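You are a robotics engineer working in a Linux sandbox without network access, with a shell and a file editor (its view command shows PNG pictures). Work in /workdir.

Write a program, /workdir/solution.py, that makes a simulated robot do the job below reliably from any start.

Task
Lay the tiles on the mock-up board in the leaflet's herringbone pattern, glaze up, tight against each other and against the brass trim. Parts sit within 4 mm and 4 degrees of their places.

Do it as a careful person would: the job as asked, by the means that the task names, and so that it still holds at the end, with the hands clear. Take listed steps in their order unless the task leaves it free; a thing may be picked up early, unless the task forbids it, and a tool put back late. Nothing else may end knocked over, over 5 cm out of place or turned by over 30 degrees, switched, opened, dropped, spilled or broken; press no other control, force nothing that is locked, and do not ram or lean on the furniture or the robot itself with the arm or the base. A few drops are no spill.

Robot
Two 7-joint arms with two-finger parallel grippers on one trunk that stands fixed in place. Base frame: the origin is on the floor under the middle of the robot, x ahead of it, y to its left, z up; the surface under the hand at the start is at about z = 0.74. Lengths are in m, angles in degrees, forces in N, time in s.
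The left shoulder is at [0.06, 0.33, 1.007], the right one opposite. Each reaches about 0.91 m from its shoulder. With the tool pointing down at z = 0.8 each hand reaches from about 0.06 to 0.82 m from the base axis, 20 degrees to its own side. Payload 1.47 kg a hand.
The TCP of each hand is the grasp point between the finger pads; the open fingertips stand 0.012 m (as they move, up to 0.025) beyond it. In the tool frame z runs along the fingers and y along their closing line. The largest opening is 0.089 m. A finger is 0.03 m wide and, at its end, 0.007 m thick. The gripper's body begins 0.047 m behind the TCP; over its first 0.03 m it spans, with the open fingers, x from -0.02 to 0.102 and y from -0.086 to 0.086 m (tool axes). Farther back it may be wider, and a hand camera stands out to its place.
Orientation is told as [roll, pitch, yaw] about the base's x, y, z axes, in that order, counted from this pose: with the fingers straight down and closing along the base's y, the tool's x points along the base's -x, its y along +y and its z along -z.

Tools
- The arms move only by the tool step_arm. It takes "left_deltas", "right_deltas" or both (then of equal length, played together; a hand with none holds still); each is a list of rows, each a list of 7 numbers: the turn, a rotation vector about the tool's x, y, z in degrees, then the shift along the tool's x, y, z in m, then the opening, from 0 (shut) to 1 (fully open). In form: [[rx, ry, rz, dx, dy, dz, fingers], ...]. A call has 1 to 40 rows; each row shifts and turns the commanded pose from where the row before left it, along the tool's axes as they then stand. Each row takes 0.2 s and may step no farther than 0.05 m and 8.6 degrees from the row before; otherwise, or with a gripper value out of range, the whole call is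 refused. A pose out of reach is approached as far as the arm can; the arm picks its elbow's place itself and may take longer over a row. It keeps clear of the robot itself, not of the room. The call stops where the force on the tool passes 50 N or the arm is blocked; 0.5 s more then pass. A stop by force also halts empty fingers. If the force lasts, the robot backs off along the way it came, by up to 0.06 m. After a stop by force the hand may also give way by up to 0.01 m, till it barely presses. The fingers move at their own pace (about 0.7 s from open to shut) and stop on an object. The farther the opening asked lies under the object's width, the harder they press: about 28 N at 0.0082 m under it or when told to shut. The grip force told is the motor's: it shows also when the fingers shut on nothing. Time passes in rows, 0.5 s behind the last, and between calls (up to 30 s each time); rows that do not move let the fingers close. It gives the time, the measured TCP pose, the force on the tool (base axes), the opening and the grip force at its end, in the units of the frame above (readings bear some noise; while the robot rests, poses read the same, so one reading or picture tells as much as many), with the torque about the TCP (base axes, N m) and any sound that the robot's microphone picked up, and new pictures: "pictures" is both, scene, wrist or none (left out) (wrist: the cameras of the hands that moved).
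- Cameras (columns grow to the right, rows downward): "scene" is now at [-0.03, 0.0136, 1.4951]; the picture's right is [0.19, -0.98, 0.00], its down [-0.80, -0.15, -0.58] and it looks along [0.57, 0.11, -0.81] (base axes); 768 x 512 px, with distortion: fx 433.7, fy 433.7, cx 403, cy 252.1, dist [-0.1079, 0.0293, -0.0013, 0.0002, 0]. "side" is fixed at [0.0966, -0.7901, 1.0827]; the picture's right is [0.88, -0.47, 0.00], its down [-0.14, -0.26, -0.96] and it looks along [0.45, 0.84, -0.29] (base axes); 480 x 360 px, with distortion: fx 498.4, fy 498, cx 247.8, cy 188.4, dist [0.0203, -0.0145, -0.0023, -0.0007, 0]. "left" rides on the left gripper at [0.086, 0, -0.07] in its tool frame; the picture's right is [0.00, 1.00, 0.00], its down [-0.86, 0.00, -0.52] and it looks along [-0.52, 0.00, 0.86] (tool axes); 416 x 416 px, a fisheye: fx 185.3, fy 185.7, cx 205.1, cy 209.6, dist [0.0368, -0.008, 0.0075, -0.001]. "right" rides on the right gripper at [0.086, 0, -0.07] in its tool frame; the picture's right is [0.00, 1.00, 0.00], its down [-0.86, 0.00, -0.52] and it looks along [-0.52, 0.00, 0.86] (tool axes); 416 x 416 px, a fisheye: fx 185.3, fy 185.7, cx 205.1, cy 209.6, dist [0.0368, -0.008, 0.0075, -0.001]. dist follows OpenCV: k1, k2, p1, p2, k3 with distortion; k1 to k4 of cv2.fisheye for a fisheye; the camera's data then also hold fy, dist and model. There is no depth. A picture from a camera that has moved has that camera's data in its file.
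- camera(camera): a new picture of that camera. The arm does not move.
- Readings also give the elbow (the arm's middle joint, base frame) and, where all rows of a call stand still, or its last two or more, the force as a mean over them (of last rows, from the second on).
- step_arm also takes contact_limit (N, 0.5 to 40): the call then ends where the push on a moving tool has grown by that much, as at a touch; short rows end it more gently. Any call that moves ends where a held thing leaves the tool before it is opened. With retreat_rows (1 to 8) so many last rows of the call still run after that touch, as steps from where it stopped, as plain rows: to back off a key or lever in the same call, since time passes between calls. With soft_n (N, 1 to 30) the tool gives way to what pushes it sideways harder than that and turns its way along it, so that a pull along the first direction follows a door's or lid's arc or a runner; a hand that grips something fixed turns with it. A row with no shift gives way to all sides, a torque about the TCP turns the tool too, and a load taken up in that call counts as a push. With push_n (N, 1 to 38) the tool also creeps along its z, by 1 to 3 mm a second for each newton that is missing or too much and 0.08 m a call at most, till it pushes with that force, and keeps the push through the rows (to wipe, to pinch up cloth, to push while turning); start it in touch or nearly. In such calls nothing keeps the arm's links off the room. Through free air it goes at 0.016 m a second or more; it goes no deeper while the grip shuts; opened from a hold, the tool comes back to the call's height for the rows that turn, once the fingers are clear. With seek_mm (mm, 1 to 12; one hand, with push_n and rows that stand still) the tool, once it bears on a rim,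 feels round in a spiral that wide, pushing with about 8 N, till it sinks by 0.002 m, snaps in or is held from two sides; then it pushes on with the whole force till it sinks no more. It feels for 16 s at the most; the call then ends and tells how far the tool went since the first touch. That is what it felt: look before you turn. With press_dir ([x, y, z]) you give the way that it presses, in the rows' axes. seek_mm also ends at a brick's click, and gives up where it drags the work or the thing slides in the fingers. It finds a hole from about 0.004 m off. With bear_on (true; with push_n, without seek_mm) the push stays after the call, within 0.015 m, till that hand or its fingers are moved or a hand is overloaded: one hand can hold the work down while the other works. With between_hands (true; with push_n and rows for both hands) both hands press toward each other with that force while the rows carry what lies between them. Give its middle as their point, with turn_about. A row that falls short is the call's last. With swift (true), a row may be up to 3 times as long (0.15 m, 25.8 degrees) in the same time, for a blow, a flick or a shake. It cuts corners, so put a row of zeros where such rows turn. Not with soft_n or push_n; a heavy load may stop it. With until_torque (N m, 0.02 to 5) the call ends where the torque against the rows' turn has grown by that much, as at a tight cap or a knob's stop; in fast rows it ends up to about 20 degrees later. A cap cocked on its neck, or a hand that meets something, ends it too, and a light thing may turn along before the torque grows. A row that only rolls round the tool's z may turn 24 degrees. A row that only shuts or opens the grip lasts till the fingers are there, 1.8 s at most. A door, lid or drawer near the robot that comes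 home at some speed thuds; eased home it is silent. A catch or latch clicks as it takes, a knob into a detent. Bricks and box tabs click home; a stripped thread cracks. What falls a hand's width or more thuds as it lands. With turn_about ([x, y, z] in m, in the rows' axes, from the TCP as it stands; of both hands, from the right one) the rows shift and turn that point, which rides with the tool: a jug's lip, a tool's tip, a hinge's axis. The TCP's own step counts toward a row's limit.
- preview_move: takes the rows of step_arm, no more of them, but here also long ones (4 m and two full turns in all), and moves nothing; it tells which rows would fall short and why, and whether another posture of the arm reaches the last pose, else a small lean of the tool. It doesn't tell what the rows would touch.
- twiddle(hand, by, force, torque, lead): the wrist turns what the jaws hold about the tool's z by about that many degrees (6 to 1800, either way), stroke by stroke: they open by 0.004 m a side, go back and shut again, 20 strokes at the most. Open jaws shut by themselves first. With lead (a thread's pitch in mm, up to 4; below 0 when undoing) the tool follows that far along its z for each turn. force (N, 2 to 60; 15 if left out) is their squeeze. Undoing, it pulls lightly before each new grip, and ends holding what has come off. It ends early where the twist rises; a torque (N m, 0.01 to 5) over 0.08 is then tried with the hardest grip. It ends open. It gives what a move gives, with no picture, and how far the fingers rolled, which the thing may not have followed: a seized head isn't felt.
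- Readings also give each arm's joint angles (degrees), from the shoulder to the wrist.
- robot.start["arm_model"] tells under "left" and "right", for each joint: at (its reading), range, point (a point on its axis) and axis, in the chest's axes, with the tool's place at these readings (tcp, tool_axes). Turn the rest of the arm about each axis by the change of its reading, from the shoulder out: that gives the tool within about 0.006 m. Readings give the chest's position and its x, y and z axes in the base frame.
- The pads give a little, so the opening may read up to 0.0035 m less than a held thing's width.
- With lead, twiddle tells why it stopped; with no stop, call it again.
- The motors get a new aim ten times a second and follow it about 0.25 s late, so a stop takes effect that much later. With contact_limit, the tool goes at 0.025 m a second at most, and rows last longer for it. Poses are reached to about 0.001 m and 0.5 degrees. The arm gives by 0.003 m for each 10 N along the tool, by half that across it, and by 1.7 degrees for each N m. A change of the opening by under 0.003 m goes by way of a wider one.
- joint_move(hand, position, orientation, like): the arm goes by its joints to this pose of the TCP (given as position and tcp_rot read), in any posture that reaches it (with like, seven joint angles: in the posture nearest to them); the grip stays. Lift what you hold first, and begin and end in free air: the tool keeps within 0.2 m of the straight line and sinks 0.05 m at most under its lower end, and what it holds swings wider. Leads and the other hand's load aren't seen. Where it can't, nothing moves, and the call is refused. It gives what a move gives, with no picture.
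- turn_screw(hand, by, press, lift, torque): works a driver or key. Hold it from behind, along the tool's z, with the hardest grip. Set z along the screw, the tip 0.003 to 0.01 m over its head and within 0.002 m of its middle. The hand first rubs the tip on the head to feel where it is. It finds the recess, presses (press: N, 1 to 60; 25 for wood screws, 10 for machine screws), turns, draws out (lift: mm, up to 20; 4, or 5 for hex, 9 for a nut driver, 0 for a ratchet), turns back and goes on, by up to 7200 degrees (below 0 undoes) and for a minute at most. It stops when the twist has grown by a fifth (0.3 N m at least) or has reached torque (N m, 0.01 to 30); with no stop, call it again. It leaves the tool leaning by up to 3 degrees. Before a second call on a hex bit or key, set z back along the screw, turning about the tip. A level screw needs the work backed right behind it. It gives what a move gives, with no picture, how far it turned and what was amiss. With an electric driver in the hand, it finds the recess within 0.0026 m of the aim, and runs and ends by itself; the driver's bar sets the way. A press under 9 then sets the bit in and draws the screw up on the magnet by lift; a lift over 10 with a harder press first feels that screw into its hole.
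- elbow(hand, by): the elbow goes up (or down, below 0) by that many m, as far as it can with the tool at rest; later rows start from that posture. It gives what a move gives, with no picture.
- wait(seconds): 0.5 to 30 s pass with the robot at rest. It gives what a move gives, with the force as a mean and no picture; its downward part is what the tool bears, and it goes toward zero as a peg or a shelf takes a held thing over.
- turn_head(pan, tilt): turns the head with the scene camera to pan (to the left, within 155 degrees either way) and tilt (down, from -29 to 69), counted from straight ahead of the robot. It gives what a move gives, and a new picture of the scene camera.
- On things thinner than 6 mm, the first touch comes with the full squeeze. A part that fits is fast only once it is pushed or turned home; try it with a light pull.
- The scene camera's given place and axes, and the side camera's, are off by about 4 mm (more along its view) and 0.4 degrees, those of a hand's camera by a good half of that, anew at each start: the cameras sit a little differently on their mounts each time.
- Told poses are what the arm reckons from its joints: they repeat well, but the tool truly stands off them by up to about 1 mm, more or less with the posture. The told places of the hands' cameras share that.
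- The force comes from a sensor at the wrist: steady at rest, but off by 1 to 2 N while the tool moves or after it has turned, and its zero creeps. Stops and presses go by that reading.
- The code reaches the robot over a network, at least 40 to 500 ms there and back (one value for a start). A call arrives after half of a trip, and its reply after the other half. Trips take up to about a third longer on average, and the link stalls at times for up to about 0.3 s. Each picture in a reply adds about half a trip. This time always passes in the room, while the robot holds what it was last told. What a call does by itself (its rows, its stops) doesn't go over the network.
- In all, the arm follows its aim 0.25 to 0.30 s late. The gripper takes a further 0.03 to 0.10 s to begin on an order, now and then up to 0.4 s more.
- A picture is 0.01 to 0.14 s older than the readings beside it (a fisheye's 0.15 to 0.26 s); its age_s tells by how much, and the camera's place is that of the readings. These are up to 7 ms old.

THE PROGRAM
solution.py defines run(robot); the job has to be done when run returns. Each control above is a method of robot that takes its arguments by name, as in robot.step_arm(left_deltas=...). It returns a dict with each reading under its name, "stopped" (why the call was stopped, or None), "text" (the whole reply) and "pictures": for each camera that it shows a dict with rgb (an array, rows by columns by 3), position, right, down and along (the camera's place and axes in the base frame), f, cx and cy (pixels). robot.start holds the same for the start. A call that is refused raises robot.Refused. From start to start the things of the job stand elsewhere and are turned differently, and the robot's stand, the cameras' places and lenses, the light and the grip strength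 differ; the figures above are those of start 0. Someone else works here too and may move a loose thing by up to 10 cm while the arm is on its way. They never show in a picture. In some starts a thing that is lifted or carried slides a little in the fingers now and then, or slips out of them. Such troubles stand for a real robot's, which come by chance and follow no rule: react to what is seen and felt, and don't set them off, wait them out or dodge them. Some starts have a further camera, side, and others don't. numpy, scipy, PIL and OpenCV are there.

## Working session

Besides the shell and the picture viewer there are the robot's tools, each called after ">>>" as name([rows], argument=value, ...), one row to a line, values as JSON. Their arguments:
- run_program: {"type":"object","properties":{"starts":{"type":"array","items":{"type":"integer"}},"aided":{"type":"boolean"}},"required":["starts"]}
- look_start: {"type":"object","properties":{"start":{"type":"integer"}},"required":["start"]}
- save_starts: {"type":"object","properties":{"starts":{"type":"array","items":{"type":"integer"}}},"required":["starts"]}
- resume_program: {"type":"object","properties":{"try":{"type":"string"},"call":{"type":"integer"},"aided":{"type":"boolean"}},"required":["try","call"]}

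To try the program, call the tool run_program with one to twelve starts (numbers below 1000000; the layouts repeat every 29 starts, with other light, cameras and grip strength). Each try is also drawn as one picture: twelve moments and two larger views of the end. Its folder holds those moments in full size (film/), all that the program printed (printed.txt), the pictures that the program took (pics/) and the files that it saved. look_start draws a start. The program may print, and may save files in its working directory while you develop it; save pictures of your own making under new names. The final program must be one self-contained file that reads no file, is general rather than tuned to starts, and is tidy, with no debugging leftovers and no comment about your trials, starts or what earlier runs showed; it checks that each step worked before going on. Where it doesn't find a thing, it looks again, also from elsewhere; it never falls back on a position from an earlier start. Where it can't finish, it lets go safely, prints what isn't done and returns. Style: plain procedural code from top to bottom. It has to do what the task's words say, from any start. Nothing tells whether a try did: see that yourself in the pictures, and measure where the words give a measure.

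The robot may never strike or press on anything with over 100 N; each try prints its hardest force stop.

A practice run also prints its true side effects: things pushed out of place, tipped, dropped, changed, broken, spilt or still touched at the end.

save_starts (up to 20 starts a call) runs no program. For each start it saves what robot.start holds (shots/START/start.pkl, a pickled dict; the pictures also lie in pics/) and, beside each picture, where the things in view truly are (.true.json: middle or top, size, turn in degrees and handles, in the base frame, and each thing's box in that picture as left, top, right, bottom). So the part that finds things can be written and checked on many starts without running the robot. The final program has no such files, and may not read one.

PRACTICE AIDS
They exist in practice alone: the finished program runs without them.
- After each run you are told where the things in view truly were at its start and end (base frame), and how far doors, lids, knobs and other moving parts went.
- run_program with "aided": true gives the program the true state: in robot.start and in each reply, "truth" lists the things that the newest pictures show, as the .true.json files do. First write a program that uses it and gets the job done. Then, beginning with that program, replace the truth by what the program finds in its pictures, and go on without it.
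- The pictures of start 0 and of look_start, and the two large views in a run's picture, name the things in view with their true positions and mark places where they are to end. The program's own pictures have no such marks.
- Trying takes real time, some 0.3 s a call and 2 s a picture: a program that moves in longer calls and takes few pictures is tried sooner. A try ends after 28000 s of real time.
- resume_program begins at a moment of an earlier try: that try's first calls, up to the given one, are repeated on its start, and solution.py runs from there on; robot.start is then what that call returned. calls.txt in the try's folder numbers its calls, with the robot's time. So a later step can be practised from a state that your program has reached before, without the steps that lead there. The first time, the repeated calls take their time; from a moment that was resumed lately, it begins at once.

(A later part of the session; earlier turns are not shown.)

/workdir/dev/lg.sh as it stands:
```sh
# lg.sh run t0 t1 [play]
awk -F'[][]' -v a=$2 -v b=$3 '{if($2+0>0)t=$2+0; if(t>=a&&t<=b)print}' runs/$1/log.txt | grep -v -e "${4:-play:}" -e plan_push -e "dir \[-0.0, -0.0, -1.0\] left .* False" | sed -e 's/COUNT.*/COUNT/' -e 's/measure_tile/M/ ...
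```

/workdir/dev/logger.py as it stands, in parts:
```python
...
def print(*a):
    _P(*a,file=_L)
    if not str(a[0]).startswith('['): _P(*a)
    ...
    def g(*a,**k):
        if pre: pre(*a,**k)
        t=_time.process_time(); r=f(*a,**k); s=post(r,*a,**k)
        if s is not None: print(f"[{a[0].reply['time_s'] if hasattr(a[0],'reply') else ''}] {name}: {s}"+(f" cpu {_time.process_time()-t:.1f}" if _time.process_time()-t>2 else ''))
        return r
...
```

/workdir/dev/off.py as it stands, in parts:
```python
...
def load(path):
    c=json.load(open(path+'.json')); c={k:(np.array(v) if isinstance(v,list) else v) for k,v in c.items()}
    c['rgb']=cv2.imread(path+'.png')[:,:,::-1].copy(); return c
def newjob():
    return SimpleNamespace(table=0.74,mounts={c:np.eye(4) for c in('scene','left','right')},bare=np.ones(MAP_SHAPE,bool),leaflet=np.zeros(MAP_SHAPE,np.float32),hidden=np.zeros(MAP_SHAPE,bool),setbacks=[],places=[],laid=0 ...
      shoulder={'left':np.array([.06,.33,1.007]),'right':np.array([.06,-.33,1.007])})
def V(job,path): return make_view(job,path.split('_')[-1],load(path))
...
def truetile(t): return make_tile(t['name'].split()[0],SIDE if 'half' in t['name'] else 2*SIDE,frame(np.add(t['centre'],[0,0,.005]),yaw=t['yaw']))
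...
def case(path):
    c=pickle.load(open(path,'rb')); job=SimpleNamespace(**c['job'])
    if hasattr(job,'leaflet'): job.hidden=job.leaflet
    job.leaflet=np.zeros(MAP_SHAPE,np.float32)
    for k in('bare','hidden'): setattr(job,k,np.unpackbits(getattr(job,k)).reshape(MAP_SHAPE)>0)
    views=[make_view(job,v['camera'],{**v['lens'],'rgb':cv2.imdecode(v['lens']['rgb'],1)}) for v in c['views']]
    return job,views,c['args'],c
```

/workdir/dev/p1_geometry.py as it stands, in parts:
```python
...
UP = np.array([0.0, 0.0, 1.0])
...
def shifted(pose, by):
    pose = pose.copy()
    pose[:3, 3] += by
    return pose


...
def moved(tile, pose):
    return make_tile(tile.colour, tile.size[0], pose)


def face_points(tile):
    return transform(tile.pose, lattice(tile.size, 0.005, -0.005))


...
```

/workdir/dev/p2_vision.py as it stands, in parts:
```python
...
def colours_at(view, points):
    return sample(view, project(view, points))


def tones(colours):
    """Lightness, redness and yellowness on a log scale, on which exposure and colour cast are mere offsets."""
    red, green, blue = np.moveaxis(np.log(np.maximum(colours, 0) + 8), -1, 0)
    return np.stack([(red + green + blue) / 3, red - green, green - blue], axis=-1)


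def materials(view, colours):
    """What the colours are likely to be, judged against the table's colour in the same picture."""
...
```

```bash
cd /workdir && cat dev/p5_job.py
```

```text
# ---------------------------------------------------------------- handling a tile

def replace_tile(job, old, new):
    """Keep track of a tile that was seen from close by or was moved; new is None if it is gone."""
    job.loose = [tile for tile in job.loose if tile is not old]
    if new is not None:
        job.loose.append(new)
        job.at_work_on = new
    return new


def views_from_above(job, point, height=0.12, hand=None, twists=(-100, 0, 100)):
    """A hand camera's views from over the point, or from as near to that as the hand gets, one for each twist."""
    hand = hand or min(HANDS, key=lambda name: norm(point - job.shoulder[name]) - 0.08 * (name == job.working))
    employ(job, hand)
    job.opening[hand] = FULL_OPENING
    outward = (point - job.shoulder[hand]) * [1, 1, 0]
    sweep = gripper_points(FULL_OPENING, FULL_OPENING)
    views = []
    for twist in sorted(twists, reverse=bool(wrist(job, hand, job.aim[hand]).twist > 0)):
        for distance in np.arange(np.clip(norm(outward) - 0.02, 0.3, 0.68), 0.25, -0.02):
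            position = np.append((job.shoulder[hand] + distance * unit(outward))[:2], job.board[2, 3] + height)
            pose = tool_pose(job, hand, position, -UP, twist)
            if is_clear(job.leaflet, shifted(pose, -0.04 * UP), sweep):
                break
        views.append(travel(job, hand, pose, look=True))
    return views


def inspect(job, view, tile):
    """Measure the tile in the view or, if it does not lie as expected, from three sides."""
    found = confirm_tile(job, view, tile) or measure_tile(job, views_from_above(job, tile.pose[:3, 3]), tile)
    replace_tile(job, tile, found)
    if found is None:
        raise Setback(f"the {tile.name} is not where it was")
    return found


def hover_pose(job, plan):
    return raised(job, shifted(plan.pose, HOVER * UP), 0.045)


def pick_up(job, tile, plan):
    hand, normal = plan.hand, tile.pose[:3, 2]
    job.opening[hand] = plan.opening
    travel(job, hand, hover_pose(job, plan), *(shifted(plan.pose, d * normal) for d in (0.04, 0.014)), step=0.025)
    went, _ = feel(job, hand, -normal, 0.014, 0)
    if went < 0.0115:
        raise Setback(f"a finger met something beside the {tile.name}")
    set_fingers(job, hand, GRIP_OPENING)
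    if not holds_tile(job, hand):
        set_fingers(job, hand, GRIP_OPENING)
    if not holds_tile(job, hand):
        set_fingers(job, hand, plan.opening)
        raise Setback(f"the fingers did not close on the {tile.name}")


def set_down(job, tile, plan, view):
    """Lower the held tile on to its spot, allowing for how it sits in the fingers, and let go once it bears."""
    hand = plan.hand
    held = measured_pose(job, hand) @ inv(plan.hold)
    seen, agreement = fit_rectangle([view], held, tile.face, (16, 8, 4), (0, 2, 4))
    slide = (seen[:3, 3] - held[:3, 3]) * [1, 1, 0]
    if agreement > 0.6 and norm(slide) > 0.003:
        travel(job, hand, shifted(job.aim[hand], -slide), step=0.01)
    depth = held[2, 3] - plan.spot[2, 3]
    sag = np.clip(held[2, 3] - transform(seen, corners(tile.size))[:, 2].min(), 0, 0.012)
    feel(job, hand, -UP, depth - sag, sag + 0.006, limit=4.0)
    set_fingers(job, hand, RELEASE_OPENING)


def find_dropped(job, hand, tile):
    """Look for a tile that has left the fingers, under the hand."""
    below = moved(tile, levelled(measured_pose(job, hand) @ frame([0, 0, fingertip(SIDE)]), job.table + THICKNESS))
    travel(job, hand, raised(job, job.aim[hand]), step=0.02)
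    replace_tile(job, tile, measure_tile(job, views_from_above(job, below.pose[:3, 3], hand=hand), below))
    job.at_work_on = tile


def carry(job, tile, plan):
    """Take the tile to the plan's spot. Gives the tile as it is then seen to lie."""
    hand = plan.hand
    pick_up(job, tile, plan)
    replace_tile(job, tile, None)
    clearance = CARRY_CLEARANCE + max(0, tile.pose[2, 3] - job.board[2, 3] - THICKNESS)
    goals = [raised(job, pose, clearance) for pose in (job.aim[hand], plan.spot @ plan.hold)]
    try:
        view = travel(job, hand, *goals, step=0.025, look=True)
    except Setback:
        if holds_tile(job, hand):
            raise
    if not holds_tile(job, hand):
        find_dropped(job, hand, tile)
        raise Setback(f"the {tile.name} slipped out of the fingers")
    set_down(job, tile, plan, view)
    view = travel(job, hand, shifted(job.aim[hand], 0.012 * UP), raised(job, job.aim[hand], 0.05), step=0.025, look=True)
    return inspect(job, view, moved(tile, plan.spot))


def drag(job, tile, plan):
    """Draw the tile along with the fingertips pressed lightly on its top. Gives it as it is then seen to lie."""
    hand = plan.hand
    job.opening[hand] = plan.opening
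    travel(job, hand, hover_pose(job, plan), shifted(plan.pose, 0.012 * UP), step=0.02)
    if not feel(job, hand, -UP, 0.012, 0.006, limit=3.5)[1]:
        raise Setback(f"the fingertips did not find the {tile.name}")
    start = job.aim[hand]
    marks = np.linspace(0, 1, 2 + int(norm(plan.shift) / 0.0065))
    play(job, hand, [start] * 3 + [shifted(start, mark * plan.shift) for mark in marks],
         push_n=6, press_dir=(-UP @ start[:3, :3]).tolist())
    job.aim[hand] = measured_pose(job, hand)
    replace_tile(job, tile, None)
    return inspect(job, travel(job, hand, raised(job, job.aim[hand]), step=0.02, look=True), moved(tile, plan.spot))


def push(job, tile, place, axis):
    """Push the tile along one of the board's axes till it is felt to stop. Tells whether it got to its place."""
    plan = plan_push(job, tile, place, axis)
    if plan is None:
        raise Setback(f"no hand gets behind the {tile.name}")
    hand = plan.hand
    approach = [] if hand == job.working else [raised(job, plan.pose)]
    employ(job, hand)
    job.opening[hand] = 0.0
    travel(job, hand, *approach, shifted(plan.pose, 0.025 * UP), shifted(plan.pose, 0.012 * UP), step=0.03)
    if feel(job, hand, -UP, 0.012, 0)[0] < 0.009:
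        raise Setback(f"the fingers met something behind the {tile.name}")
    left = plan.distance
    for _ in range(3):
        left -= feel(job, hand, plan.direction, left, PUSH_BEYOND, limit=6.0)[0]
        if left < 0.0005:
            break
    back = shifted(job.aim[hand], -0.004 * plan.direction)
    travel(job, hand, back, shifted(back, 0.025 * UP), step=0.015)
    return left < 0.003


def seat(job, tile, place):
    """Push the tile into the corner that the trims and its neighbours form, till it is seen to sit there."""
    for tolerance in (SNUG, SNUG, FAIR, FAIR):
        if sits_in(job, tile, place, tolerance):
            replace_tile(job, tile, None)
            job.laid += 1
            return
        if not lies_before(job, tile, place):
            break
        gap = misfit(job, tile, place)[0]
        for axis in np.argsort(-gap[:2]):
            if not push(job, tile, place, axis):
                break
            gap[axis] = 0
            tile = replace_tile(job, tile, moved(tile, shifted(place.pose, -job.board[:3, :2] @ gap[:2])))
        hand = job.working
        job.opening[hand] = FULL_OPENING
        tile = inspect(job, travel(job, hand, raised(job, job.aim[hand], 0.075), step=0.02, look=True), tile)
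    raise Setback(f"the {tile.name} did not go home")


def let_go(job):
    """If the working hand still holds a tile, lower it till it bears and open the fingers."""
    hand = job.working
    if hand is not None and holds_tile(job, hand):
        feel(job, hand, -UP, max(0, job.aim[hand][2, 3] - fingertip(SIDE) - job.table), 0.003, limit=4.0)
        set_fingers(job, hand, RELEASE_OPENING)


def handle(job, tile, place):
    """Bring the tile into the place, by way of other spots if need be; without a place, out of the way."""
    job.at_work_on = tile
    for step in range(12):
        if lies_before(job, tile, place) and setbacks_at(job, tile) < 2:
            if step > 0:
                seat(job, tile, place)
                return
            tile = inspect(job, views_from_above(job, tile.pose[:3, 3], twists=(0,))[0], tile)
            continue
        plan = plan_for(job, tile, place)
        if plan is None:
            raise Setback(f"no hand gets at the {tile.name}")
        if step > 0 and plan.hand == job.working:
            tile = plan.action(job, tile, plan)
            if place is None:
                return
        else:
            employ(job, plan.hand)
            job.opening[plan.hand] = plan.opening
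            tile = inspect(job, travel(job, plan.hand, hover_pose(job, plan), look=True), tile)
    raise Setback(f"the {tile.name} is getting no nearer to its place")


# ---------------------------------------------------------------- the job

def begin(robot):
    start = robot.start
    job = SimpleNamespace(
        robot=robot, reply=start, aim={}, opening={}, shoulder={}, working=None,
        mounts={camera: np.eye(4) for camera in ("scene", *HANDS)},
        table=ROUGH_TABLE_HEIGHT, bare=np.ones(MAP_SHAPE, bool), hidden=np.zeros(MAP_SHAPE, bool),
        leaflet=np.zeros(MAP_SHAPE, np.float32),
        board=None, located=False, places=[], laid=0, in_doubt=False, loose=[], setbacks=[], at_work_on=None)
    for hand in HANDS:
        job.shoulder[hand] = np.add(start["chest position"], start["arm_model"][hand]["point"][0])
        job.opening[hand] = FULL_OPENING
        job.aim[hand] = measured_pose(job, hand)
    return job


def head_view(job, pan_by=0, tilt_by=0):
    pan, down = job.robot.start["head pan, tilt"]
    reply = job.robot.turn_head(pan=pan + pan_by, tilt=min(down + tilt_by, 68))
    return make_view(job, "scene", reply["pictures"]["scene"])


def locate_board(job):
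    """Find the board with the head, then measure it with both hands' cameras and take its height by touch."""
    park(job)
    for hand in HANDS:
        settle_arm(job, hand)
    for turn in HEAD_TURNS:
        view = head_view(job, *turn)
        job.board = spot_board(job, view)
        if job.board is not None:
            break
    else:
        raise Setback("the mock-up board is nowhere to be seen")
    chart_table(job, view)
    sightings = [(view, job.board)]
    middle = job.board[:3, 3]
    for hand in sorted(HANDS, key=lambda name: -norm(middle - job.shoulder[name])):
        for view in views_from_above(job, middle, 0.19, hand, (-90, 0, 90)):
            board = spot_board(job, view)
            if board is not None and apart(board, job.board) < 0.04:
                sightings.append((view, board))
    if len(sightings) < 3:
        raise Setback("the hand cameras do not make out the board")
    calibrate(job, sightings, (0, 1, 2, 5))
    point = transform(job.board, [-0.04, 0.06 * np.sign(job.shoulder[hand][1]), fingertip(0) + 0.015])
    job.opening[hand] = 0.0
    travel(job, hand, tool_pose(job, hand, point, -UP, wrist(job, hand, job.aim[hand]).twist))
    went, touched = feel(job, hand, -UP, 0.012, 0.02, limit=3.5)
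    if not touched:
        raise Setback("the fingers do not find the board")
    job.board[2, 3] += 0.015 - went
    calibrate(job, sightings, (0, 1, 5))
    job.located = True


def survey(job):
    """With both arms out of the way, see which tiles lie where."""
    park(job)
    view = head_view(job)
    chart_table(job, view)
    take_stock(job, view, job.board[:3, 3], 1.4)
    job.in_doubt |= bool(strays(job)) or not all(shows(job, view, place) for place in job.places[:job.laid])


def search(job, place):
    """Look from elsewhere for a tile to go on with: with the head turned, then with the hands' cameras."""
    for turn in HEAD_TURNS[1:]:
        take_stock(job, head_view(job, *turn), job.board[:3, 3], 1.6)
        choice = choose(job, place)
        if choice is not None:
            return choice
    for aside, ahead in product((0.35, 0, -0.35), (-0.25, 0.05)):
        point = transform(job.board, [ahead, aside, 0])
        take_stock(job, views_from_above(job, point, 0.22, twists=(0,))[0], point, 0.6)
        choice = choose(job, place)
        if choice is not None:
            return choice
    raise Setback("no tile to go on with is in sight and within reach")


def laid_tile(job, views, place):
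    """The tile in or about the place, or None. Joints between like tiles are faint, so its glaze alone will do."""
    tile = moved(place, fit_rectangle(views, place.pose, place.face, (6, 4, 3))[0])
    glazed = np.any([glazes(job, view, face_points(tile))[1][tile.colour] for view in views], axis=0)
    return tile if glazed.mean() > 0.92 or support(job, views, tile) > 0.5 else None


def review(job):
    """Check the laid tiles from above and push back what has crept out. Tells whether all sat in their places."""
    overviews = views_from_above(job, job.board[:3, 3], 0.17)
    sound = True
    for index, place in enumerate(job.places[:job.laid]):
        tile = laid_tile(job, overviews, place)
        if tile is None or not sits_in(job, tile, place, SNUG):
            tile = laid_tile(job, views_from_above(job, place.pose[:3, 3]), place)
        if tile is None:
            job.laid = index
            raise Setback(f"a laid {place.name} has left its place")
        sound &= sits_in(job, tile, place, FAIR)
        for axis in (0, 1):
            if not sits_in(job, tile, place, SNUG) and plan_push(job, tile, place, axis) is not None:
                push(job, tile, place, axis)
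    job.in_doubt = False
    return sound


def advance(job):
    """Do the next thing that the job needs. Tells whether the job is done."""
    job.at_work_on = None
    let_go(job)
    if not job.located:
        locate_board(job)
    survey(job)
    place = job.places[job.laid] if job.laid < len(PATTERN) else None
    if place is None and not strays(job):
        if not review(job):
            raise Setback("the pattern is not tight")
        return True
    if job.in_doubt and job.laid > 0 and not strays(job):
        review(job)
    handle(job, *(choose(job, place) or search(job, place)))
    return False


def run(robot):
    job = begin(robot)
    done = False
    for _ in range(MOST_STEPS):
        try:
            done = done or advance(job)
        except (Setback, robot.Refused) as setback:
            print(f"Setback: {setback}")
            job.setbacks.append(job.at_work_on)
    try:
        let_go(job)
        park(job)
    except (Setback, robot.Refused) as setback:
        print(f"The hands may not be clear: {setback}")
    if done:
        print(f"All {len(PATTERN)} tiles are laid and checked.")
    else:
        print(f"Not done: {len(PATTERN) - job.laid} of {len(PATTERN)} tiles are not laid, and the rest may not be tight.")
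```

```bash
cd /workdir && cat dev/off.py dev/logger.py dev/inject.py dev/probe.py dev/build.sh dev/show.py; ls runs | tail -20; ls runs/012_start73 | head -50; ls runs/012_start73/pics | wc -l
```

```text
import json,glob,pickle,time,sys
for f in sorted(glob.glob('/workdir/dev/p[0-9]_*.py')): exec(compile(open(f).read(),f,'exec'))
np.set_printoptions(precision=4,suppress=True,linewidth=170)
def load(path):
    c=json.load(open(path+'.json')); c={k:(np.array(v) if isinstance(v,list) else v) for k,v in c.items()}
    c['rgb']=cv2.imread(path+'.png')[:,:,::-1].copy(); return c
def newjob():
    return SimpleNamespace(table=0.74,mounts={c:np.eye(4) for c in('scene','left','right')},bare=np.ones(MAP_SHAPE,bool),leaflet=np.zeros(MAP_SHAPE,np.float32),hidden=np.zeros(MAP_SHAPE,bool),setbacks=[],places=[],laid=0,loose=[],noted=[],failures=[],
      shoulder={'left':np.array([.06,.33,1.007]),'right':np.array([.06,-.33,1.007])})
def V(job,path): return make_view(job,path.split('_')[-1],load(path))
def desc(t): return 'None' if t is None else f"{t.name} {t.pose[:3,3]} yaw {heading(t.pose):.1f} tilt {tilt(t.pose):.1f}"
def truetile(t): return make_tile(t['name'].split()[0],SIDE if 'half' in t['name'] else 2*SIDE,frame(np.add(t['centre'],[0,0,.005]),yaw=t['yaw']))
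def draw(view,tiles,sc=2,im=None,col=(0,0,255)):
    if im is None: im=cv2.resize(view.lens['rgb'][:,:,::-1],None,fx=sc,fy=sc,interpolation=cv2.INTER_CUBIC)
    for t in tiles:
        c=corners(t.size); P=np.vstack([np.linspace(a,b,6) for a,b in zip(c,np.roll(c,-1,0))])
        cv2.polylines(im,[np.int32(((project(view,transform(t.pose,P))+.5)*sc-.5)*16)],True,col if t.colour=='green' else (255,0,0),1,cv2.LINE_AA,4)
    return im
def case(path):
    c=pickle.load(open(path,'rb')); job=SimpleNamespace(**c['job'])
    if hasattr(job,'leaflet'): job.hidden=job.leaflet
    job.leaflet=np.zeros(MAP_SHAPE,np.float32)
    for k in('bare','hidden'): setattr(job,k,np.unpackbits(getattr(job,k)).reshape(MAP_SHAPE)>0)
    views=[make_view(job,v['camera'],{**v['lens'],'rgb':cv2.imdecode(v['lens']['rgb'],1)}) for v in c['views']]
    return job,views,c['args'],c


# ======== development logging ========
import time as _time, pickle as _pk
_N=[0]
_P=print
_L=open('log.txt','w',buffering=1)
def print(*a):
    _P(*a,file=_L)
    if not str(a[0]).startswith('['): _P(*a)
def _d(t): return 'None' if t is None else f"{t.name} {np.round(t.pose[:3,3],4).tolist()} yaw {heading(t.pose):.1f} tilt {tilt(t.pose):.1f}"
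def _truth(job,t):
    T=job.reply.get('truth')
    if not T or t is None: return ''
    b=min(T,key=lambda b:norm(np.array(b['centre'])-t.pose[:3,3]+[0,0,.005]))
    return f" | true {b['name'][:7]} d={np.round((t.pose[:3,3]-.005*t.pose[:3,2]-b['centre'])*1e3,1).tolist()} yaw {b['yaw']} tilt {b['tilt']}"
def _wrap(name,post,pre=None):
    f=globals()[name]
    def g(*a,**k):
        if pre: pre(*a,**k)
        t=_time.process_time(); r=f(*a,**k); s=post(r,*a,**k)
        if s is not None: print(f"[{a[0].reply['time_s'] if hasattr(a[0],'reply') else ''}] {name}: {s}"+(f" cpu {_time.process_time()-t:.1f}" if _time.process_time()-t>2 else ''))
        return r
    g.__name__=name
    globals()[name]=g
def _dump(kind):
    def f(job,views,*a):
        if kind=='confirm_tile' and trace_rim(views,a[0].pose,a[0].face,3).agreement>0.75: return
        _N[0]+=1
        J={k:v for k,v in vars(job).items() if k not in('robot','reply','bare','leaflet','hidden')}
        J['bare']=np.packbits(job.bare); J['hidden']=np.packbits(job.hidden)
        vs=[dict(camera=v.camera,lens={**v.lens,'rgb':cv2.imencode('.png',v.lens['rgb'])[1]}) for v in (views if isinstance(views,list) else [views])]
        _pk.dump(dict(kind=kind,job=J,views=vs,args=a,truth=job.reply.get('truth'),t=job.reply['time_s']),open(f'case{_N[0]:03d}.pkl','wb'))
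    return f
def _play(r,job,hand,poses,**o):
    R=job.reply; e=(measured_pose(job,hand)[:3,3]-poses[-1][:3,3])*1e3
    x=[f'{k}: {v}' for k,v in R.items() if k not in job.robot.start and not any(w in k for w in('allow','mean','stopped in'))]
    st=(R['stopped'] or ''); st='touch' if 'as much as was asked' in st else st
    return f"   {hand[0]} n={len(poses)} {R[hand+'_position']} e={np.round(e,1).tolist()} F={R[hand+'_contact_force']} w={R[hand+'_gripper_width']} f={R[hand+'_finger_force']} q={np.round(R[hand+'_joint angles']).astype(int).tolist()} {np.round(list(vars(wrist(job,hand,poses[-1])).values()),2).tolist()} {'PIC' if o.get('pictures') else ''} {st} {' NOTE '+str(x) if x else ''}"
_wrap('play',_play)
for _n in('measure_tile','confirm_tile'): _wrap(_n,lambda r,job,v,e:f"#{_N[0]} "+_d(r)+_truth(job,r)+(f" a={support(job,v if isinstance(v,list) else [v],r):.2f} off {apart(r.pose,e.pose)*1e3:.0f}" if r else '')+(f" gap {np.round(misfit(job,r,job.places[job.laid])[0]*1e3,1).tolist()}" if r is not None and job.laid<15 and apart(r.pose,job.places[job.laid].pose)<.08 else ''),_dump(_n))
_wrap('laid_tile',lambda r,job,vs,p:'None' if r is None else f"{p.name} gap {np.round(misfit(job,r,p)[0][:2]*1e3,1).tolist()} {misfit(job,r,p)[1]:.1f} a={support(job,vs,r):.2f}"+_truth(job,r),lambda job,vs,p:p is job.places[0] and _dump('laid')(job,vs,p))
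_wrap('feel',lambda r,job,hand,d,dist,*a,**k:f"  dir {np.round(d,1).tolist()} left {(dist-r[0])*1e3:.1f} {r[1]}")
_wrap('calibrate',lambda r,job,s,f:f"{len(s)} {np.round(job.board[:3,3],4)} {heading(job.board):.2f} "+str({c:np.round(m[:3,3]*1e3,1).tolist() for c,m in job.mounts.items()}))
_wrap('take_stock',lambda r,job,*a:f"laid {job.laid} loose {len(job.loose)} strays {[_d(t) for t in strays(job)]}"+(' COUNT '+str([_d(t) for t in job.loose]) if sorted(t.name for t in job.loose)!=sorted(t.name for t in job.places[job.laid:]) else ''))
_wrap('choose',lambda r,job,p:'None' if r is None else f"{_d(r[0])} {'ASIDE' if r[1] is None else ''}")
for _n in('carry','drag'): _wrap(_n,lambda *a:None,lambda job,t,p:print(f"[{job.reply['time_s']}] {p.action.__name__}: {p.hand} lean {tilt(p.pose):.0f} open {p.opening} spot {np.round(p.spot[:3,3],3)} cost {p.cost:.1f}"))
_wrap('plan_push',lambda r,*a:'None' if r is None else f"  {r.hand} lean {tilt(r.pose):.0f} dist {r.distance:.3f}")
_wrap('fit_rectangle',lambda r,view,pose,size,spans,free=(0,1,5):f"in hand {np.round((inv(pose)@r[0])[:3,3]*1e3,1)} {angle_between(pose,r[0]):.1f} deg, agree {r[1]:.2f}" if tuple(free)==(0,2,4) else None)

_play0=play; _pick0=pick_up; _H=[None]; _D=[0]; _R=[None]
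def pick_up(job,tile,plan):
    _pick0(job,tile,plan); _H[0]=(tile,plan)
def play(job,hand,poses,**o):
    if _H[0] is not None:
        (tile,plan),_H[0]=_H[0],None
        if _R[0] is None: _R[0]=np.random.default_rng(int(abs(job.board[0,3])*1e7))
        h=height_map(job,job.loose)
        K=[k for k,p in enumerate(poses) if k>1 and np.ptp(look_up(h,transform(p@inv(plan.hold),lattice(tile.size,.005,-.003))))>.004]
        if K and _D[0]<7 and _R[0].random()<0.4:
            k=_R[0].choice(K); _D[0]+=1
            _play0(job,hand,poses[:k+1]); set_fingers(job,hand,0.058); set_fingers(job,hand,GRIP_OPENING)
            print('[] INJECTED DROP')
            if not holds_tile(job,hand): raise Setback('injected')
            return _play0(job,hand,poses[k:],**o)
    return _play0(job,hand,poses,**o)

def run(robot):
    job=begin(robot); settle_arm(job,'left')
    c=robot.start['pictures']['side']; p=np.array(c['position'])+0.5*unit(np.array(c['along'])*[1,1,0]); p[2]=0.96
    az=np.degrees(np.arctan2(c['along'][1],c['along'][0]))
    for yaw,ops in((az,(FULL_OPENING,0.05,0.015,0)),(az-90,(0.015,))):
        pose=frame(p,yaw=yaw)@frame(pitch=180); travel(job,'right',pose)
        for o in ops:
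            set_fingers(job,'right',o); r=robot.camera(camera='side'); pic=r['pictures']['side']
            told=frame(pic['position']); told[:3,:3]=np.column_stack([pic['right'],pic['down'],pic['along']])
            v=SimpleNamespace(lens=pic,told=told,mount=np.eye(4),image=np.float32(pic['rgb']))
            g=lattice((.3,.26),.001); P=transform(frame(p,yaw=az),np.stack([0*g[...,0],-g[...,1],.11-g[...,0]],-1))
            im=np.uint8(colours_at(v,P))[:,:,::-1].copy(); im[::20,::2]=(0,255,255); im[::2,10::20]=(0,255,255); im[260]=(0,0,255); im[:,130]=(0,0,255)
            cv2.imwrite(f'prof_{int(az-yaw)}_{int(o*1000):02d}.png',im)
cd /workdir; cat dev/p[0-9]_*.py > solution.py; for x in "$@"; do cat dev/$x.py >> solution.py; done; python3 -c "import ast;ast.parse(open('/workdir/solution.py').read())"; date
exec(open('/workdir/dev/off.py').read())
rows=[]
for a in sys.argv[1:]:
    r,n=a.split(':'); job,views,args,c=case(f'runs/{r}/case{int(n):03d}.pkl')
    ims=[draw(v,[args[0]],1)[30:350,30:386].copy() for v in views]; cv2.putText(ims[0],a,(3,14),0,.5,(0,255,255))
    ims+=[ims[0]*0]*(3-len(ims)); rows.append(np.hstack(ims))
    if c['truth']: print(a,[(t['name'],t['centre'],t['yaw'],t['tilt']) for t in c['truth'] if norm(np.array(t['centre'])-args[0].pose[:3,3])<.06])
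cv2.imwrite('pics/z.png',np.vstack(rows))
009_start3
009_start34
009_start6
009_start7
009_start8
009_start9
010_start0
011_start19
011_start28
011_start4
011_start6
012_start59
012_start68
012_start69
012_start70
012_start71
012_start72
012_start73
012_start74
012_start75
calls.txt
case001.pkl
case002.pkl
case003.pkl
case004.pkl
case005.pkl
case006.pkl
case007.pkl
case008.pkl
case009.pkl
case010.pkl
case011.pkl
case012.pkl
case013.pkl
case014.pkl
case015.pkl
case016.pkl
case017.pkl
case018.pkl
case019.pkl
case020.pkl
case021.pkl
case022.pkl
case023.pkl
case024.pkl
case025.pkl
case026.pkl
case027.pkl
case028.pkl
case029.pkl
case030.pkl
case031.pkl
case032.pkl
case033.pkl
case034.pkl
case035.pkl
case036.pkl
case037.pkl
case038.pkl
case039.pkl
case040.pkl
case041.pkl
case042.pkl
case043.pkl
case044.pkl
case045.pkl
case046.pkl
case047.pkl
case048.pkl
case049.pkl
1234
```

```bash
cd /workdir && bash dev/lg.sh 012_start73 735 860 | cut -c1-220 | head -60; ls runs/012_start73/pics | sed -n '50,110p' | tr '\n' ' '
```

```text
[741.2] C: #16 white [0.8275, 0.4887, 0.7499] yaw 69.9 tilt 0.0 | true white b d=[0.5, 0.7, -0.1] yaw 70.0 tilt 0 a=0.77 off 2
[741.2] drag: left lean 30 open 0.015 spot [0.817 0.517 0.75 ] cost 30.3
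[745.7] feel:   dir [-0.0, -0.0, -1.0] left 0.6 True
[750.9] C: #17 white [0.8198, 0.5152, 0.7499] yaw 70.5 tilt 0.0 | true white b d=[0.8, 0.2, -0.1] yaw 70.0 tilt 0 a=0.79 off 3
[750.9] carry: left lean 40 open 0.07 spot [0.571 0.036 0.768] cost 8.0
[772.6] M: #18 white [0.643, 0.2533, 0.7584] yaw 3.2 tilt 21.6 | true white b d=[0.1, -0.5, -0.2] yaw 3.0 tilt 158 a=0.64 off 43 cpu 5.0
Setback: the white slipped out of the fingers
[783.8] take_stock: laid 12 loose 3 strays ['white [0.643, 0.2533, 0.7584] yaw 3.2 tilt 21.6']
[783.8] choose: white [0.643, 0.2533, 0.7584] yaw 3.2 tilt 21.6 
[791.0] C: #19 None
[801.0] M: #20 None cpu 4.3
Setback: the white is not where it was
[810.5] take_stock: laid 12 loose 3 strays []
[825.9] laid_tile: green half gap [0.2, -1.1] 0.2 a=0.62 | true green h d=[-0.1, 0.1, -0.1] yaw 90.0 tilt 0
[825.9] laid_tile: white gap [-0.2, -1.2] 0.2 a=0.98 | true white b d=[0.4, 0.7, -0.1] yaw -90.0 tilt 0
[825.9] laid_tile: white gap [-0.3, -1.0] 0.4 a=0.98 | true white b d=[-0.2, 0.2, -0.1] yaw 90.0 tilt 0
[825.9] laid_tile: white half gap [-0.1, -1.1] 0.0 a=0.99 | true white h d=[-0.1, 0.2, -0.1] yaw 180.0 tilt 0
[825.9] laid_tile: green half gap [-0.6, -1.2] 0.0 a=0.89 | true green h d=[0.7, 0.2, -0.1] yaw 90.0 tilt 0
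[825.9] laid_tile: green gap [0.1, -1.4] 0.4 a=0.86 | true green b d=[-0.1, 0.7, -0.1] yaw 0.0 tilt 0
[825.9] laid_tile: green gap [0.1, -1.3] 1.1 a=0.81 | true green b d=[0.6, 1.0, -0.1] yaw 180.0 tilt 0
[825.9] laid_tile: green gap [-0.6, -0.8] 0.6 a=0.61 | true green b d=[0.9, 0.7, -0.1] yaw -180.0 tilt 0
[825.9] laid_tile: green half gap [-0.6, -0.3] 0.3 a=0.74 | true green h d=[0.8, -0.4, -0.1] yaw 180.0 tilt 0
[825.9] laid_tile: white half gap [-0.5, -0.5] 0.1 a=0.99 | true white h d=[0.7, 0.0, -0.1] yaw -90.0 tilt 0
[825.9] laid_tile: white gap [-0.3, -0.7] 0.4 a=0.98 | true white b d=[-0.1, 0.0, -0.1] yaw -90.0 tilt 0
[825.9] laid_tile: white gap [-0.0, -0.3] 0.1 a=0.97 | true white b d=[-0.2, 0.4, -0.1] yaw 90.0 tilt 0
[825.9] choose: white [0.6512, 0.254, 0.7499] yaw 5.4 tilt 0.0 
[829.8] C: #22 None
[840.0] M: #23 white [0.643, 0.2536, 0.759] yaw 3.1 tilt 18.2 | true white b d=[0.0, -0.0, 0.3] yaw 3.0 tilt 158 a=0.74 off 8 cpu 4.3
[840.0] carry: left lean 20 open 0.062 spot [0.571 0.036 0.768] cost 5.4
[850.5] feel:   dir [-0.0, -0.3, -1.0] left -0.4 False
[] in hand [1.6 0.  4.2] 2.3 deg, agree 0.78
[857.8] feel:   dir [-0.0, -0.0, -1.0] left 2.0 True
089_left.png 1002_scene.json 1002_scene.png 1003_scene.json 1003_scene.png 1004_scene.json 1004_scene.png 1005_scene.json 1005_scene.png 1006_scene.json 1006_scene.png 1007_left.json 1007_left.png 1008_left.json 1008_left.png 1009_left.json 1009_left.png 1010_left.json 1010_left.png 1013_right.json 1013_right.png 1014_right.json 1014_right.png 1017_scene.json 1017_scene.png 1018_scene.json 1018_scene.png 1019_scene.json 1019_scene.png 101_left.json 101_left.png 1020_scene.json 1020_scene.png 1021_scene.json 1021_scene.png 1022_left.json 1022_left.png 1023_left.json 1023_left.png 1024_left.json 1024_left.png 1025_left.json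 1025_left.png 1028_right.json 1028_right.png 1029_right.json 1029_right.png 104_scene.json 104_scene.png 105_left.json 105_left.png 110_left.json 110_left.png 113_left.json 113_left.png 124_left.json 124_left.png 128_scene.json 128_scene.png 129_left.json 129_left.png 
```

```bash
cd /workdir && awk '{t=$0; print}' runs/012_start73/calls.txt | sed -n '325,385p' | cut -c1-120; ls runs/012_start73/pics | grep png | sort -n | awk -F_ '$1>320 && $1<420' | tr '\n' ' '; grep -n "^\[7[5-7]" runs/012_start73/log.txt | cut -c1-250
```

```text
325 878.7 s joint_move
326 879.8 s turn_head
327 883.0 s turn_head
328 886.8 s turn_head
329 890.3 s turn_head
330 893.7 s turn_head
331 898.7 s step_arm
332 901.5 s step_arm
333 905.1 s step_arm
334 907.9 s step_arm
335 910.8 s step_arm
336 913.3 s step_arm
337 916.6 s step_arm
338 920.0 s step_arm
339 928.3 s step_arm
340 931.7 s joint_move
341 933.0 s turn_head
342 936.3 s turn_head
343 940.0 s turn_head
344 943.3 s turn_head
345 946.5 s turn_head
346 951.2 s step_arm
347 953.9 s step_arm
348 957.0 s step_arm
349 959.9 s step_arm
350 962.8 s step_arm
351 965.3 s step_arm
352 968.6 s step_arm
353 971.9 s step_arm
354 980.0 s step_arm
355 983.4 s joint_move
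356 984.7 s turn_head
357 988.0 s turn_head
358 991.6 s turn_head
359 994.9 s turn_head
360 998.1 s turn_head
361 1003.1 s step_arm
362 1005.7 s step_arm
363 1009.1 s step_arm
364 1011.9 s step_arm
365 1014.2 s step_arm
366 1017.8 s step_arm
367 1021.1 s step_arm
368 1024.5 s step_arm
369 1033.7 s step_arm
370 1035.6 s joint_move
371 1036.9 s turn_head
372 1040.5 s turn_head
373 1044.5 s turn_head
374 1048.2 s turn_head
375 1051.7 s turn_head
376 1056.3 s step_arm
377 1059.1 s step_arm
378 1062.5 s step_arm
379 1065.2 s step_arm
380 1068.3 s step_arm
381 1072.6 s step_arm
382 1075.9 s step_arm
383 1079.2 s step_arm
384 1087.8 s step_arm
385 1089.7 s joint_move
322_right.png 325_scene.png 326_left.png 327_left.png 331_left.png 332_left.png 336_left.png 338_left.png 339_left.png 340_left.png 344_scene.png 345_left.png 346_left.png 347_left.png 348_left.png 351_scene.png 352_left.png 353_left.png 354_left.png 355_left.png 356_left.png 357_left.png 358_left.png 362_left.png 366_left.png 367_left.png 368_left.png 369_left.png 372_scene.png 373_scene.png 374_scene.png 375_scene.png 376_scene.png 377_left.png 378_left.png 379_left.png 380_left.png 381_left.png 382_left.png 383_left.png 384_left.png 387_scene.png 388_scene.png 389_scene.png 390_scene.png 391_scene.png 392_left.png 393_left.png 394_left.png 395_left.png 396_left.png 397_left.png 398_left.png 399_left.png 402_scene.png 403_scene.png 404_scene.png 405_scene.png 406_scene.png 407_left.png 408_left.png 409_left.png 410_left.png 411_left.png 412_left.png 413_left.png 414_left.png 417_scene.png 418_scene.png 419_scene.png 26:[77.0] play:    l n=15 [0.7204, 0.1603, 0.7834] e=[0.2, 0.3, 6.5] F=[0.2, 0.2, 0.7] w=0.0496 f=27.0 q=[-3, 59, 30, 64, -28, 64, -63] [0.61, -75.54, 72.3]  touch 
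27:[77.0] feel:   dir [-0.0, -0.0, -1.0] left -1.2 True
456:[750.9] play:    l n=2 [0.8195, 0.5191, 0.8568] e=[-0.6, 0.0, -0.5] F=[-0.4, 0.0, 0.0] w=0.0148 f=0.1 q=[-21, 52, 10, 71, -12, 28, 4] [0.59, -2.84, 40.09] PIC  
457:[750.9] confirm_tile: #17 white tile [0.8198, 0.5152, 0.7499] yaw 70.5 tilt 0.0 | true white b d=[0.8, 0.2, -0.1] yaw 70.0 tilt 0 a=0.79 off 3
458:[750.9] carry: left lean 40 open 0.07 spot [0.571 0.036 0.768] cost 8.0
459:[754.5] play:    l n=14 [0.8142, 0.502, 0.7822] e=[-0.7, 0.6, -0.8] F=[0.1, -0.2, 0.5] w=0.0699 f=0.0 q=[8, 71, -28, 51, -16, 48, 82] [0.63, 75.18, 59.61]   
460:[756.4] play:    l n=6 [0.815, 0.5015, 0.7677] e=[0.1, 0.1, -1.3] F=[0.1, 0.2, 0.4] w=0.0699 f=0.0 q=[7, 74, -28, 49, -16, 47, 82] [0.63, 75.92, 59.03]   
461:[756.4] feel:   dir [-0.0, -0.0, -1.0] left -1.3 False
462:[757.7] play:    l n=1 [0.8152, 0.5013, 0.768] e=[0.3, -0.1, -1.0] F=[0.5, -0.1, 0.5] w=0.0496 f=27.1 q=[7, 74, -28, 49, -16, 47, 82] [0.63, 75.92, 59.03]   
463:[762.1] play:    l n=26 [0.6707, 0.2288, 0.8314] e=[99.6, 178.5, 21.1] F=[1.1, -0.8, -1.7] w=0.036 f=0.1 q=[-14, 33, 24, 102, -2, 38, -23] [0.45, -80.24, 37.91] PIC stopped in row 19 (left hand): the held thing left the tool; the commanded pose i
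464:[763.2] play:    l n=2 [0.6701, 0.2286, 0.8559] e=[-0.6, -0.2, -1.4] F=[0.0, 0.0, -0.6] w=0.036 f=0.0 q=[-15, 31, 25, 101, -2, 41, -23] [0.51, -24.29, 53.52]   
465:[766.0] play:    l n=11 [0.6542, 0.2267, 0.8767] e=[-0.2, -0.7, -1.2] F=[0.8, 0.1, 0.5] w=0.0884 f=0.0 q=[-16, 35, 33, 90, -21, 62, -87] [0.54, -100.0, 71.93] PIC  
466:[769.3] play:    l n=13 [0.6544, 0.2269, 0.877] e=[-0.0, -0.5, -0.9] F=[-0.3, -0.5, -0.3] w=0.0884 f=0.0 q=[-2, 31, 15, 90, -9, 60, 6] [0.54, -0.0, 71.93] PIC  
467:[772.6] play:    l n=13 [0.6539, 0.2266, 0.8771] e=[-0.5, -0.8, -0.8] F=[0.7, -0.2, 0.0] w=0.0884 f=0.0 q=[11, 30, -1, 90, 0, 59, 100] [0.54, 100.0, 71.93] PIC  
468:[772.6] measure_tile: #18 white tile [0.643, 0.2533, 0.7584] yaw 3.2 tilt 21.6 | true white b d=[0.1, -0.5, -0.2] yaw 3.0 tilt 158 a=0.64 off 43 cpu 5.0
```

```bash
cd /workdir && python3 -c "
import cv2,numpy as np
a=[cv2.imread(f'runs/012_start73/pics/{n}_scene.png') for n in (344,372)]
a=[cv2.resize(x[100:340,150:550],None,fx=2,fy=2,interpolation=cv2.INTER_CUBIC) for x in a]
b=[cv2.resize(cv2.imread(f'runs/012_start73/pics/{n}_left.png'),(533,533)) for n in (336,366,368)]
b=np.hstack(b); b=np.hstack([b,b[:,:1]])
cv2.imwrite('pics/z.png',np.vstack([np.hstack(a),b]))
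"; sed -n '290,326p' runs/012_start73/calls.txt | tr '\n' ';'
```

```text
290 756.4 s step_arm;291 757.7 s step_arm;292 762.1 s step_arm;293 763.2 s step_arm;294 766.0 s step_arm;295 769.3 s step_arm;296 772.6 s step_arm;297 781.8 s step_arm;298 783.8 s joint_move;299 784.9 s turn_head;300 791.0 s step_arm;301 794.4 s step_arm;302 797.7 s step_arm;303 801.0 s step_arm;304 809.4 s step_arm;305 810.5 s joint_move;306 811.6 s turn_head;307 819.2 s step_arm;308 822.6 s step_arm;309 825.9 s step_arm;310 829.8 s step_arm;311 833.3 s step_arm;312 836.7 s step_arm;313 840.0 s step_arm;314 848.7 s step_arm;315 850.5 s step_arm;316 851.5 s step_arm;317 855.4 s step_arm;318 857.8 s step_arm;319 858.9 s step_arm;320 860.5 s step_arm;321 862.1 s step_arm;322 865.4 s step_arm;323 868.7 s step_arm;324 877.7 s step_arm;325 878.7 s joint_move;326 879.8 s turn_head;
```

View /workdir/pics/z.png

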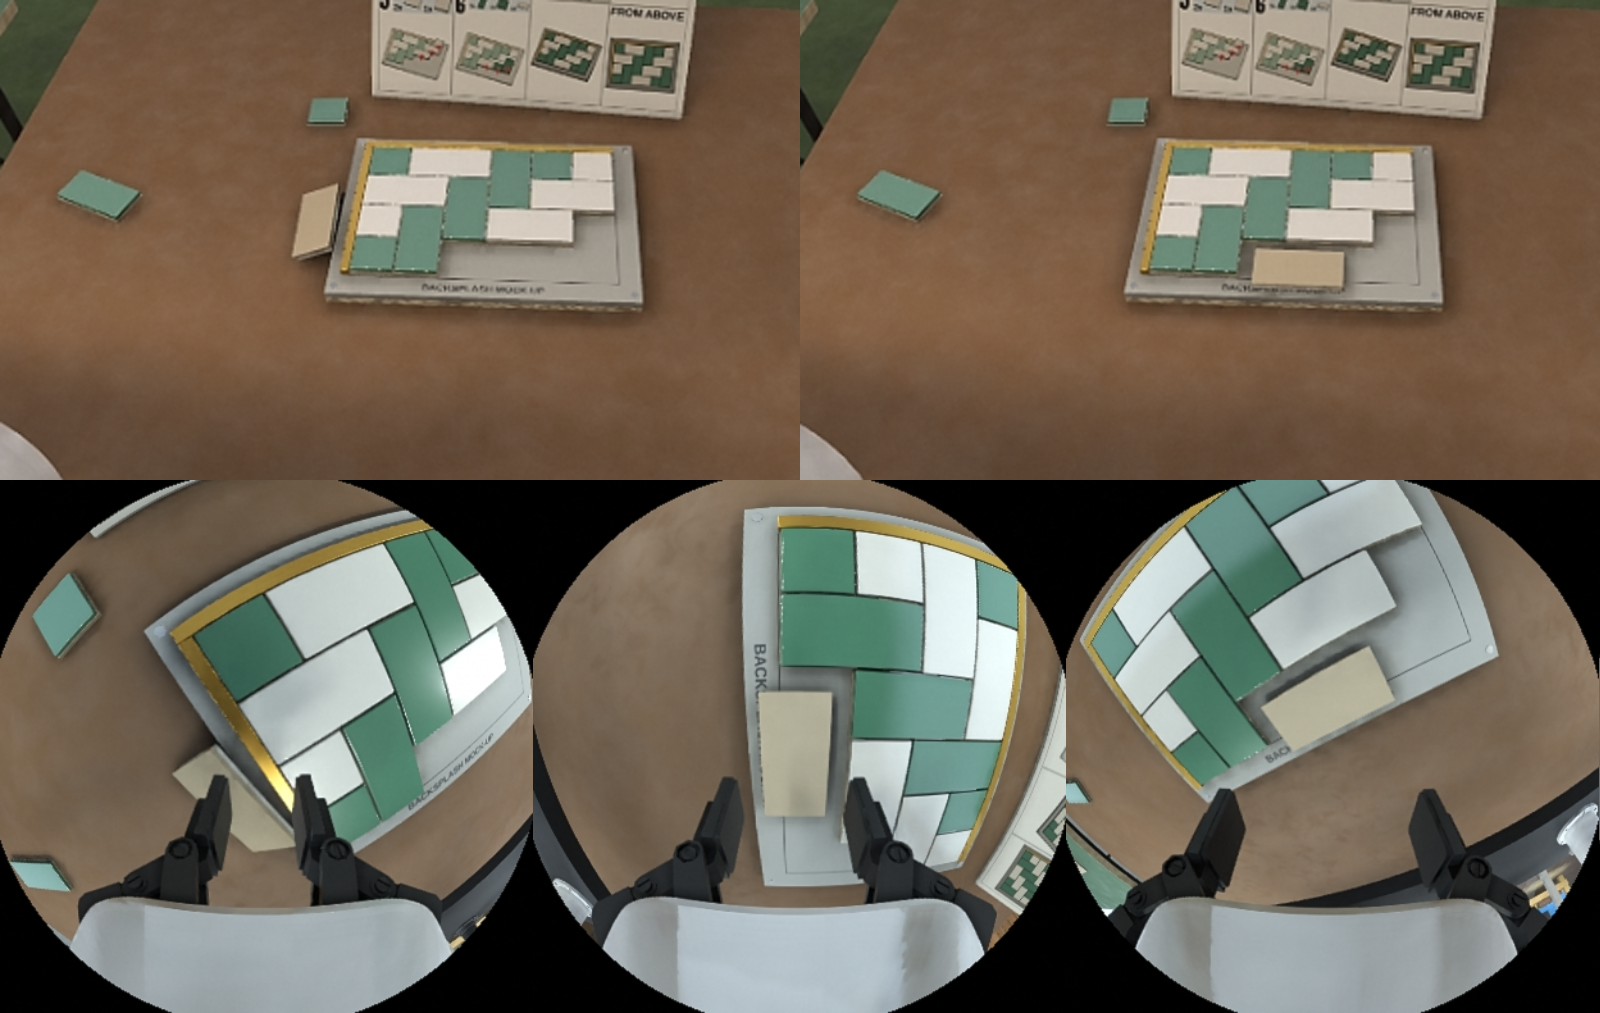

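```bash
cd /workdir && ls shots/3 shots/3/pics; cat > dev/t30.py <<'E'
exec(open('/workdir/dev/off.py').read())
R={}
for s in range(40):
    for cam in('scene','left','right'):
        p=f'shots/{s}/pics/000_{cam}'
        job=newjob(); v=V(job,p)
        T=json.load(open(p+'.true.json'))
        T=T if isinstance(T,list) else T['things']
        for t in T:
            if t['name'].startswith('white'):
                tile=truetile(t); c=colours_at(v,face_points(tile)).reshape(-1,3)
                m=materials(v,c)
                if m.pale.mean()>.9 and np.median(m.light)>.45: R.setdefault(('white',cam=='scene'),[]).append(np.median(tones(c)-v.table_tone,0))
for k,a in R.items(): print(k,len(a)); print(np.percentile(a,[0,1,10,50,90,99,100],axis=0).T)
job,views,args,c=case('runs/012_start73/case026.pkl'); print(c['t'],[(t['name'],t['centre'],t['yaw'],t['tilt']) for t in c['truth'] if t['tilt']>90])
t=[t for t in c['truth'] if t['tilt']>90][0]; tile=truetile(t)
import os
for f in sorted(glob.glob('runs/012_start73/pics/*.png'),key=lambda f:int(os.path.basename(f).split('_')[0])):
    n=int(os.path.basename(f).split('_')[0])
    if 366<=n<=384:
        v=V(job,f[:-4]); g=lambda P:np.median(tones(colours_at(v,P).reshape(-1,3))-v.table_tone,0).round(2)
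        print(f[-13:],'back',g(face_points(tile)),'white',g(face_points(job.places[11])),'board',g(face_points(moved(job.places[14],shifted(job.places[14].pose,-.01*UP)))))
E
python3 dev/t30.py
```

```text
shots/3:
pics
start.pkl

shots/3/pics:
000_left.json
000_left.png
000_left.true.json
000_right.json
000_right.png
000_right.true.json
000_scene.json
000_scene.png
000_scene.true.json
000_side.json
000_side.png
000_side.true.json
('white', True) 162
[[ 0.7163  0.7221  0.747   0.8117  0.8658  0.8906  0.8988]
 [-0.2296 -0.2273 -0.2219 -0.213  -0.2022 -0.1892 -0.1754]
 [-0.2212 -0.2175 -0.2103 -0.1973 -0.1815 -0.1642 -0.1457]]
('white', False) 404
[[ 0.5921  0.6056  0.6657  0.7329  0.798   0.8704  0.886 ]
 [-0.2374 -0.2349 -0.2184 -0.203  -0.1881 -0.1713 -0.1669]
 [-0.2443 -0.2289 -0.2095 -0.1873 -0.1715 -0.1597 -0.1509]]
910.8 [('white backsplash tile', [0.571, 0.035, 0.763], 90.0, 180)]
/366_left.png back [ 0.52 -0.13 -0.06] white [ 0.54 -0.2  -0.18] board [ 0.45 -0.21 -0.18]
/367_left.png back [ 0.49 -0.13 -0.06] white [ 0.67 -0.2  -0.17] board [ 0.47 -0.21 -0.18]
/368_left.png back [ 0.45 -0.13 -0.05] white [ 0.53 -0.2  -0.17] board [ 0.37 -0.21 -0.18]
/369_left.png back [ 0.47 -0.14 -0.07] white [ 0.65 -0.22 -0.21] board [ 0.39 -0.21 -0.19]
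372_scene.png back [ 0.6  -0.15 -0.08] white [ 0.85 -0.22 -0.22] board [ 0.57 -0.23 -0.21]
373_scene.png back [ 0.6  -0.15 -0.08] white [ 0.84 -0.22 -0.22] board [ 0.58 -0.23 -0.21]
374_scene.png back [ 0.61 -0.15 -0.09] white [ 0.85 -0.22 -0.22] board [ 0.57 -0.23 -0.21]
375_scene.png back [ 0.58 -0.16 -0.09] white [ 0.83 -0.23 -0.23] board [ 0.55 -0.23 -0.22]
376_scene.png back [ 0.61 -0.15 -0.08] white [ 0.85 -0.22 -0.21] board [ 0.58 -0.23 -0.2 ]
/377_left.png back [ 0.47 -0.14 -0.07] white [-2.65 -0.16 -0.2 ] board [-2.66 -0.16 -0.2 ]
/378_left.png back [ 0.56 -0.13 -0.06] white [ 0.83 -0.15 -0.19] board [ 0.62 -0.21 -0.18]
/379_left.png back [ 0.45 -0.13 -0.06] white [ 0.72 -0.21 -0.19] board [ 0.35 -0.21 -0.19]
/380_left.png back [ 0.46 -0.13 -0.06] white [ 0.66 -0.2  -0.17] board [ 0.44 -0.21 -0.18]
/381_left.png back [ 0.37 -0.13 -0.07] white [ 0.53 -0.2  -0.18] board [ 0.38 -0.21 -0.19]
/382_left.png back [ 0.5  -0.13 -0.06] white [ 0.61 -0.2  -0.17] board [ 0.45 -0.21 -0.18]
/383_left.png back [ 0.46 -0.13 -0.05] white [ 0.58 -0.2  -0.17] board [ 0.47 -0.2  -0.18]
/384_left.png back [ 0.41 -0.14 -0.07] white [ 0.63 -0.21 -0.2 ] board [-2.64 -0.16 -0.2 ]
```

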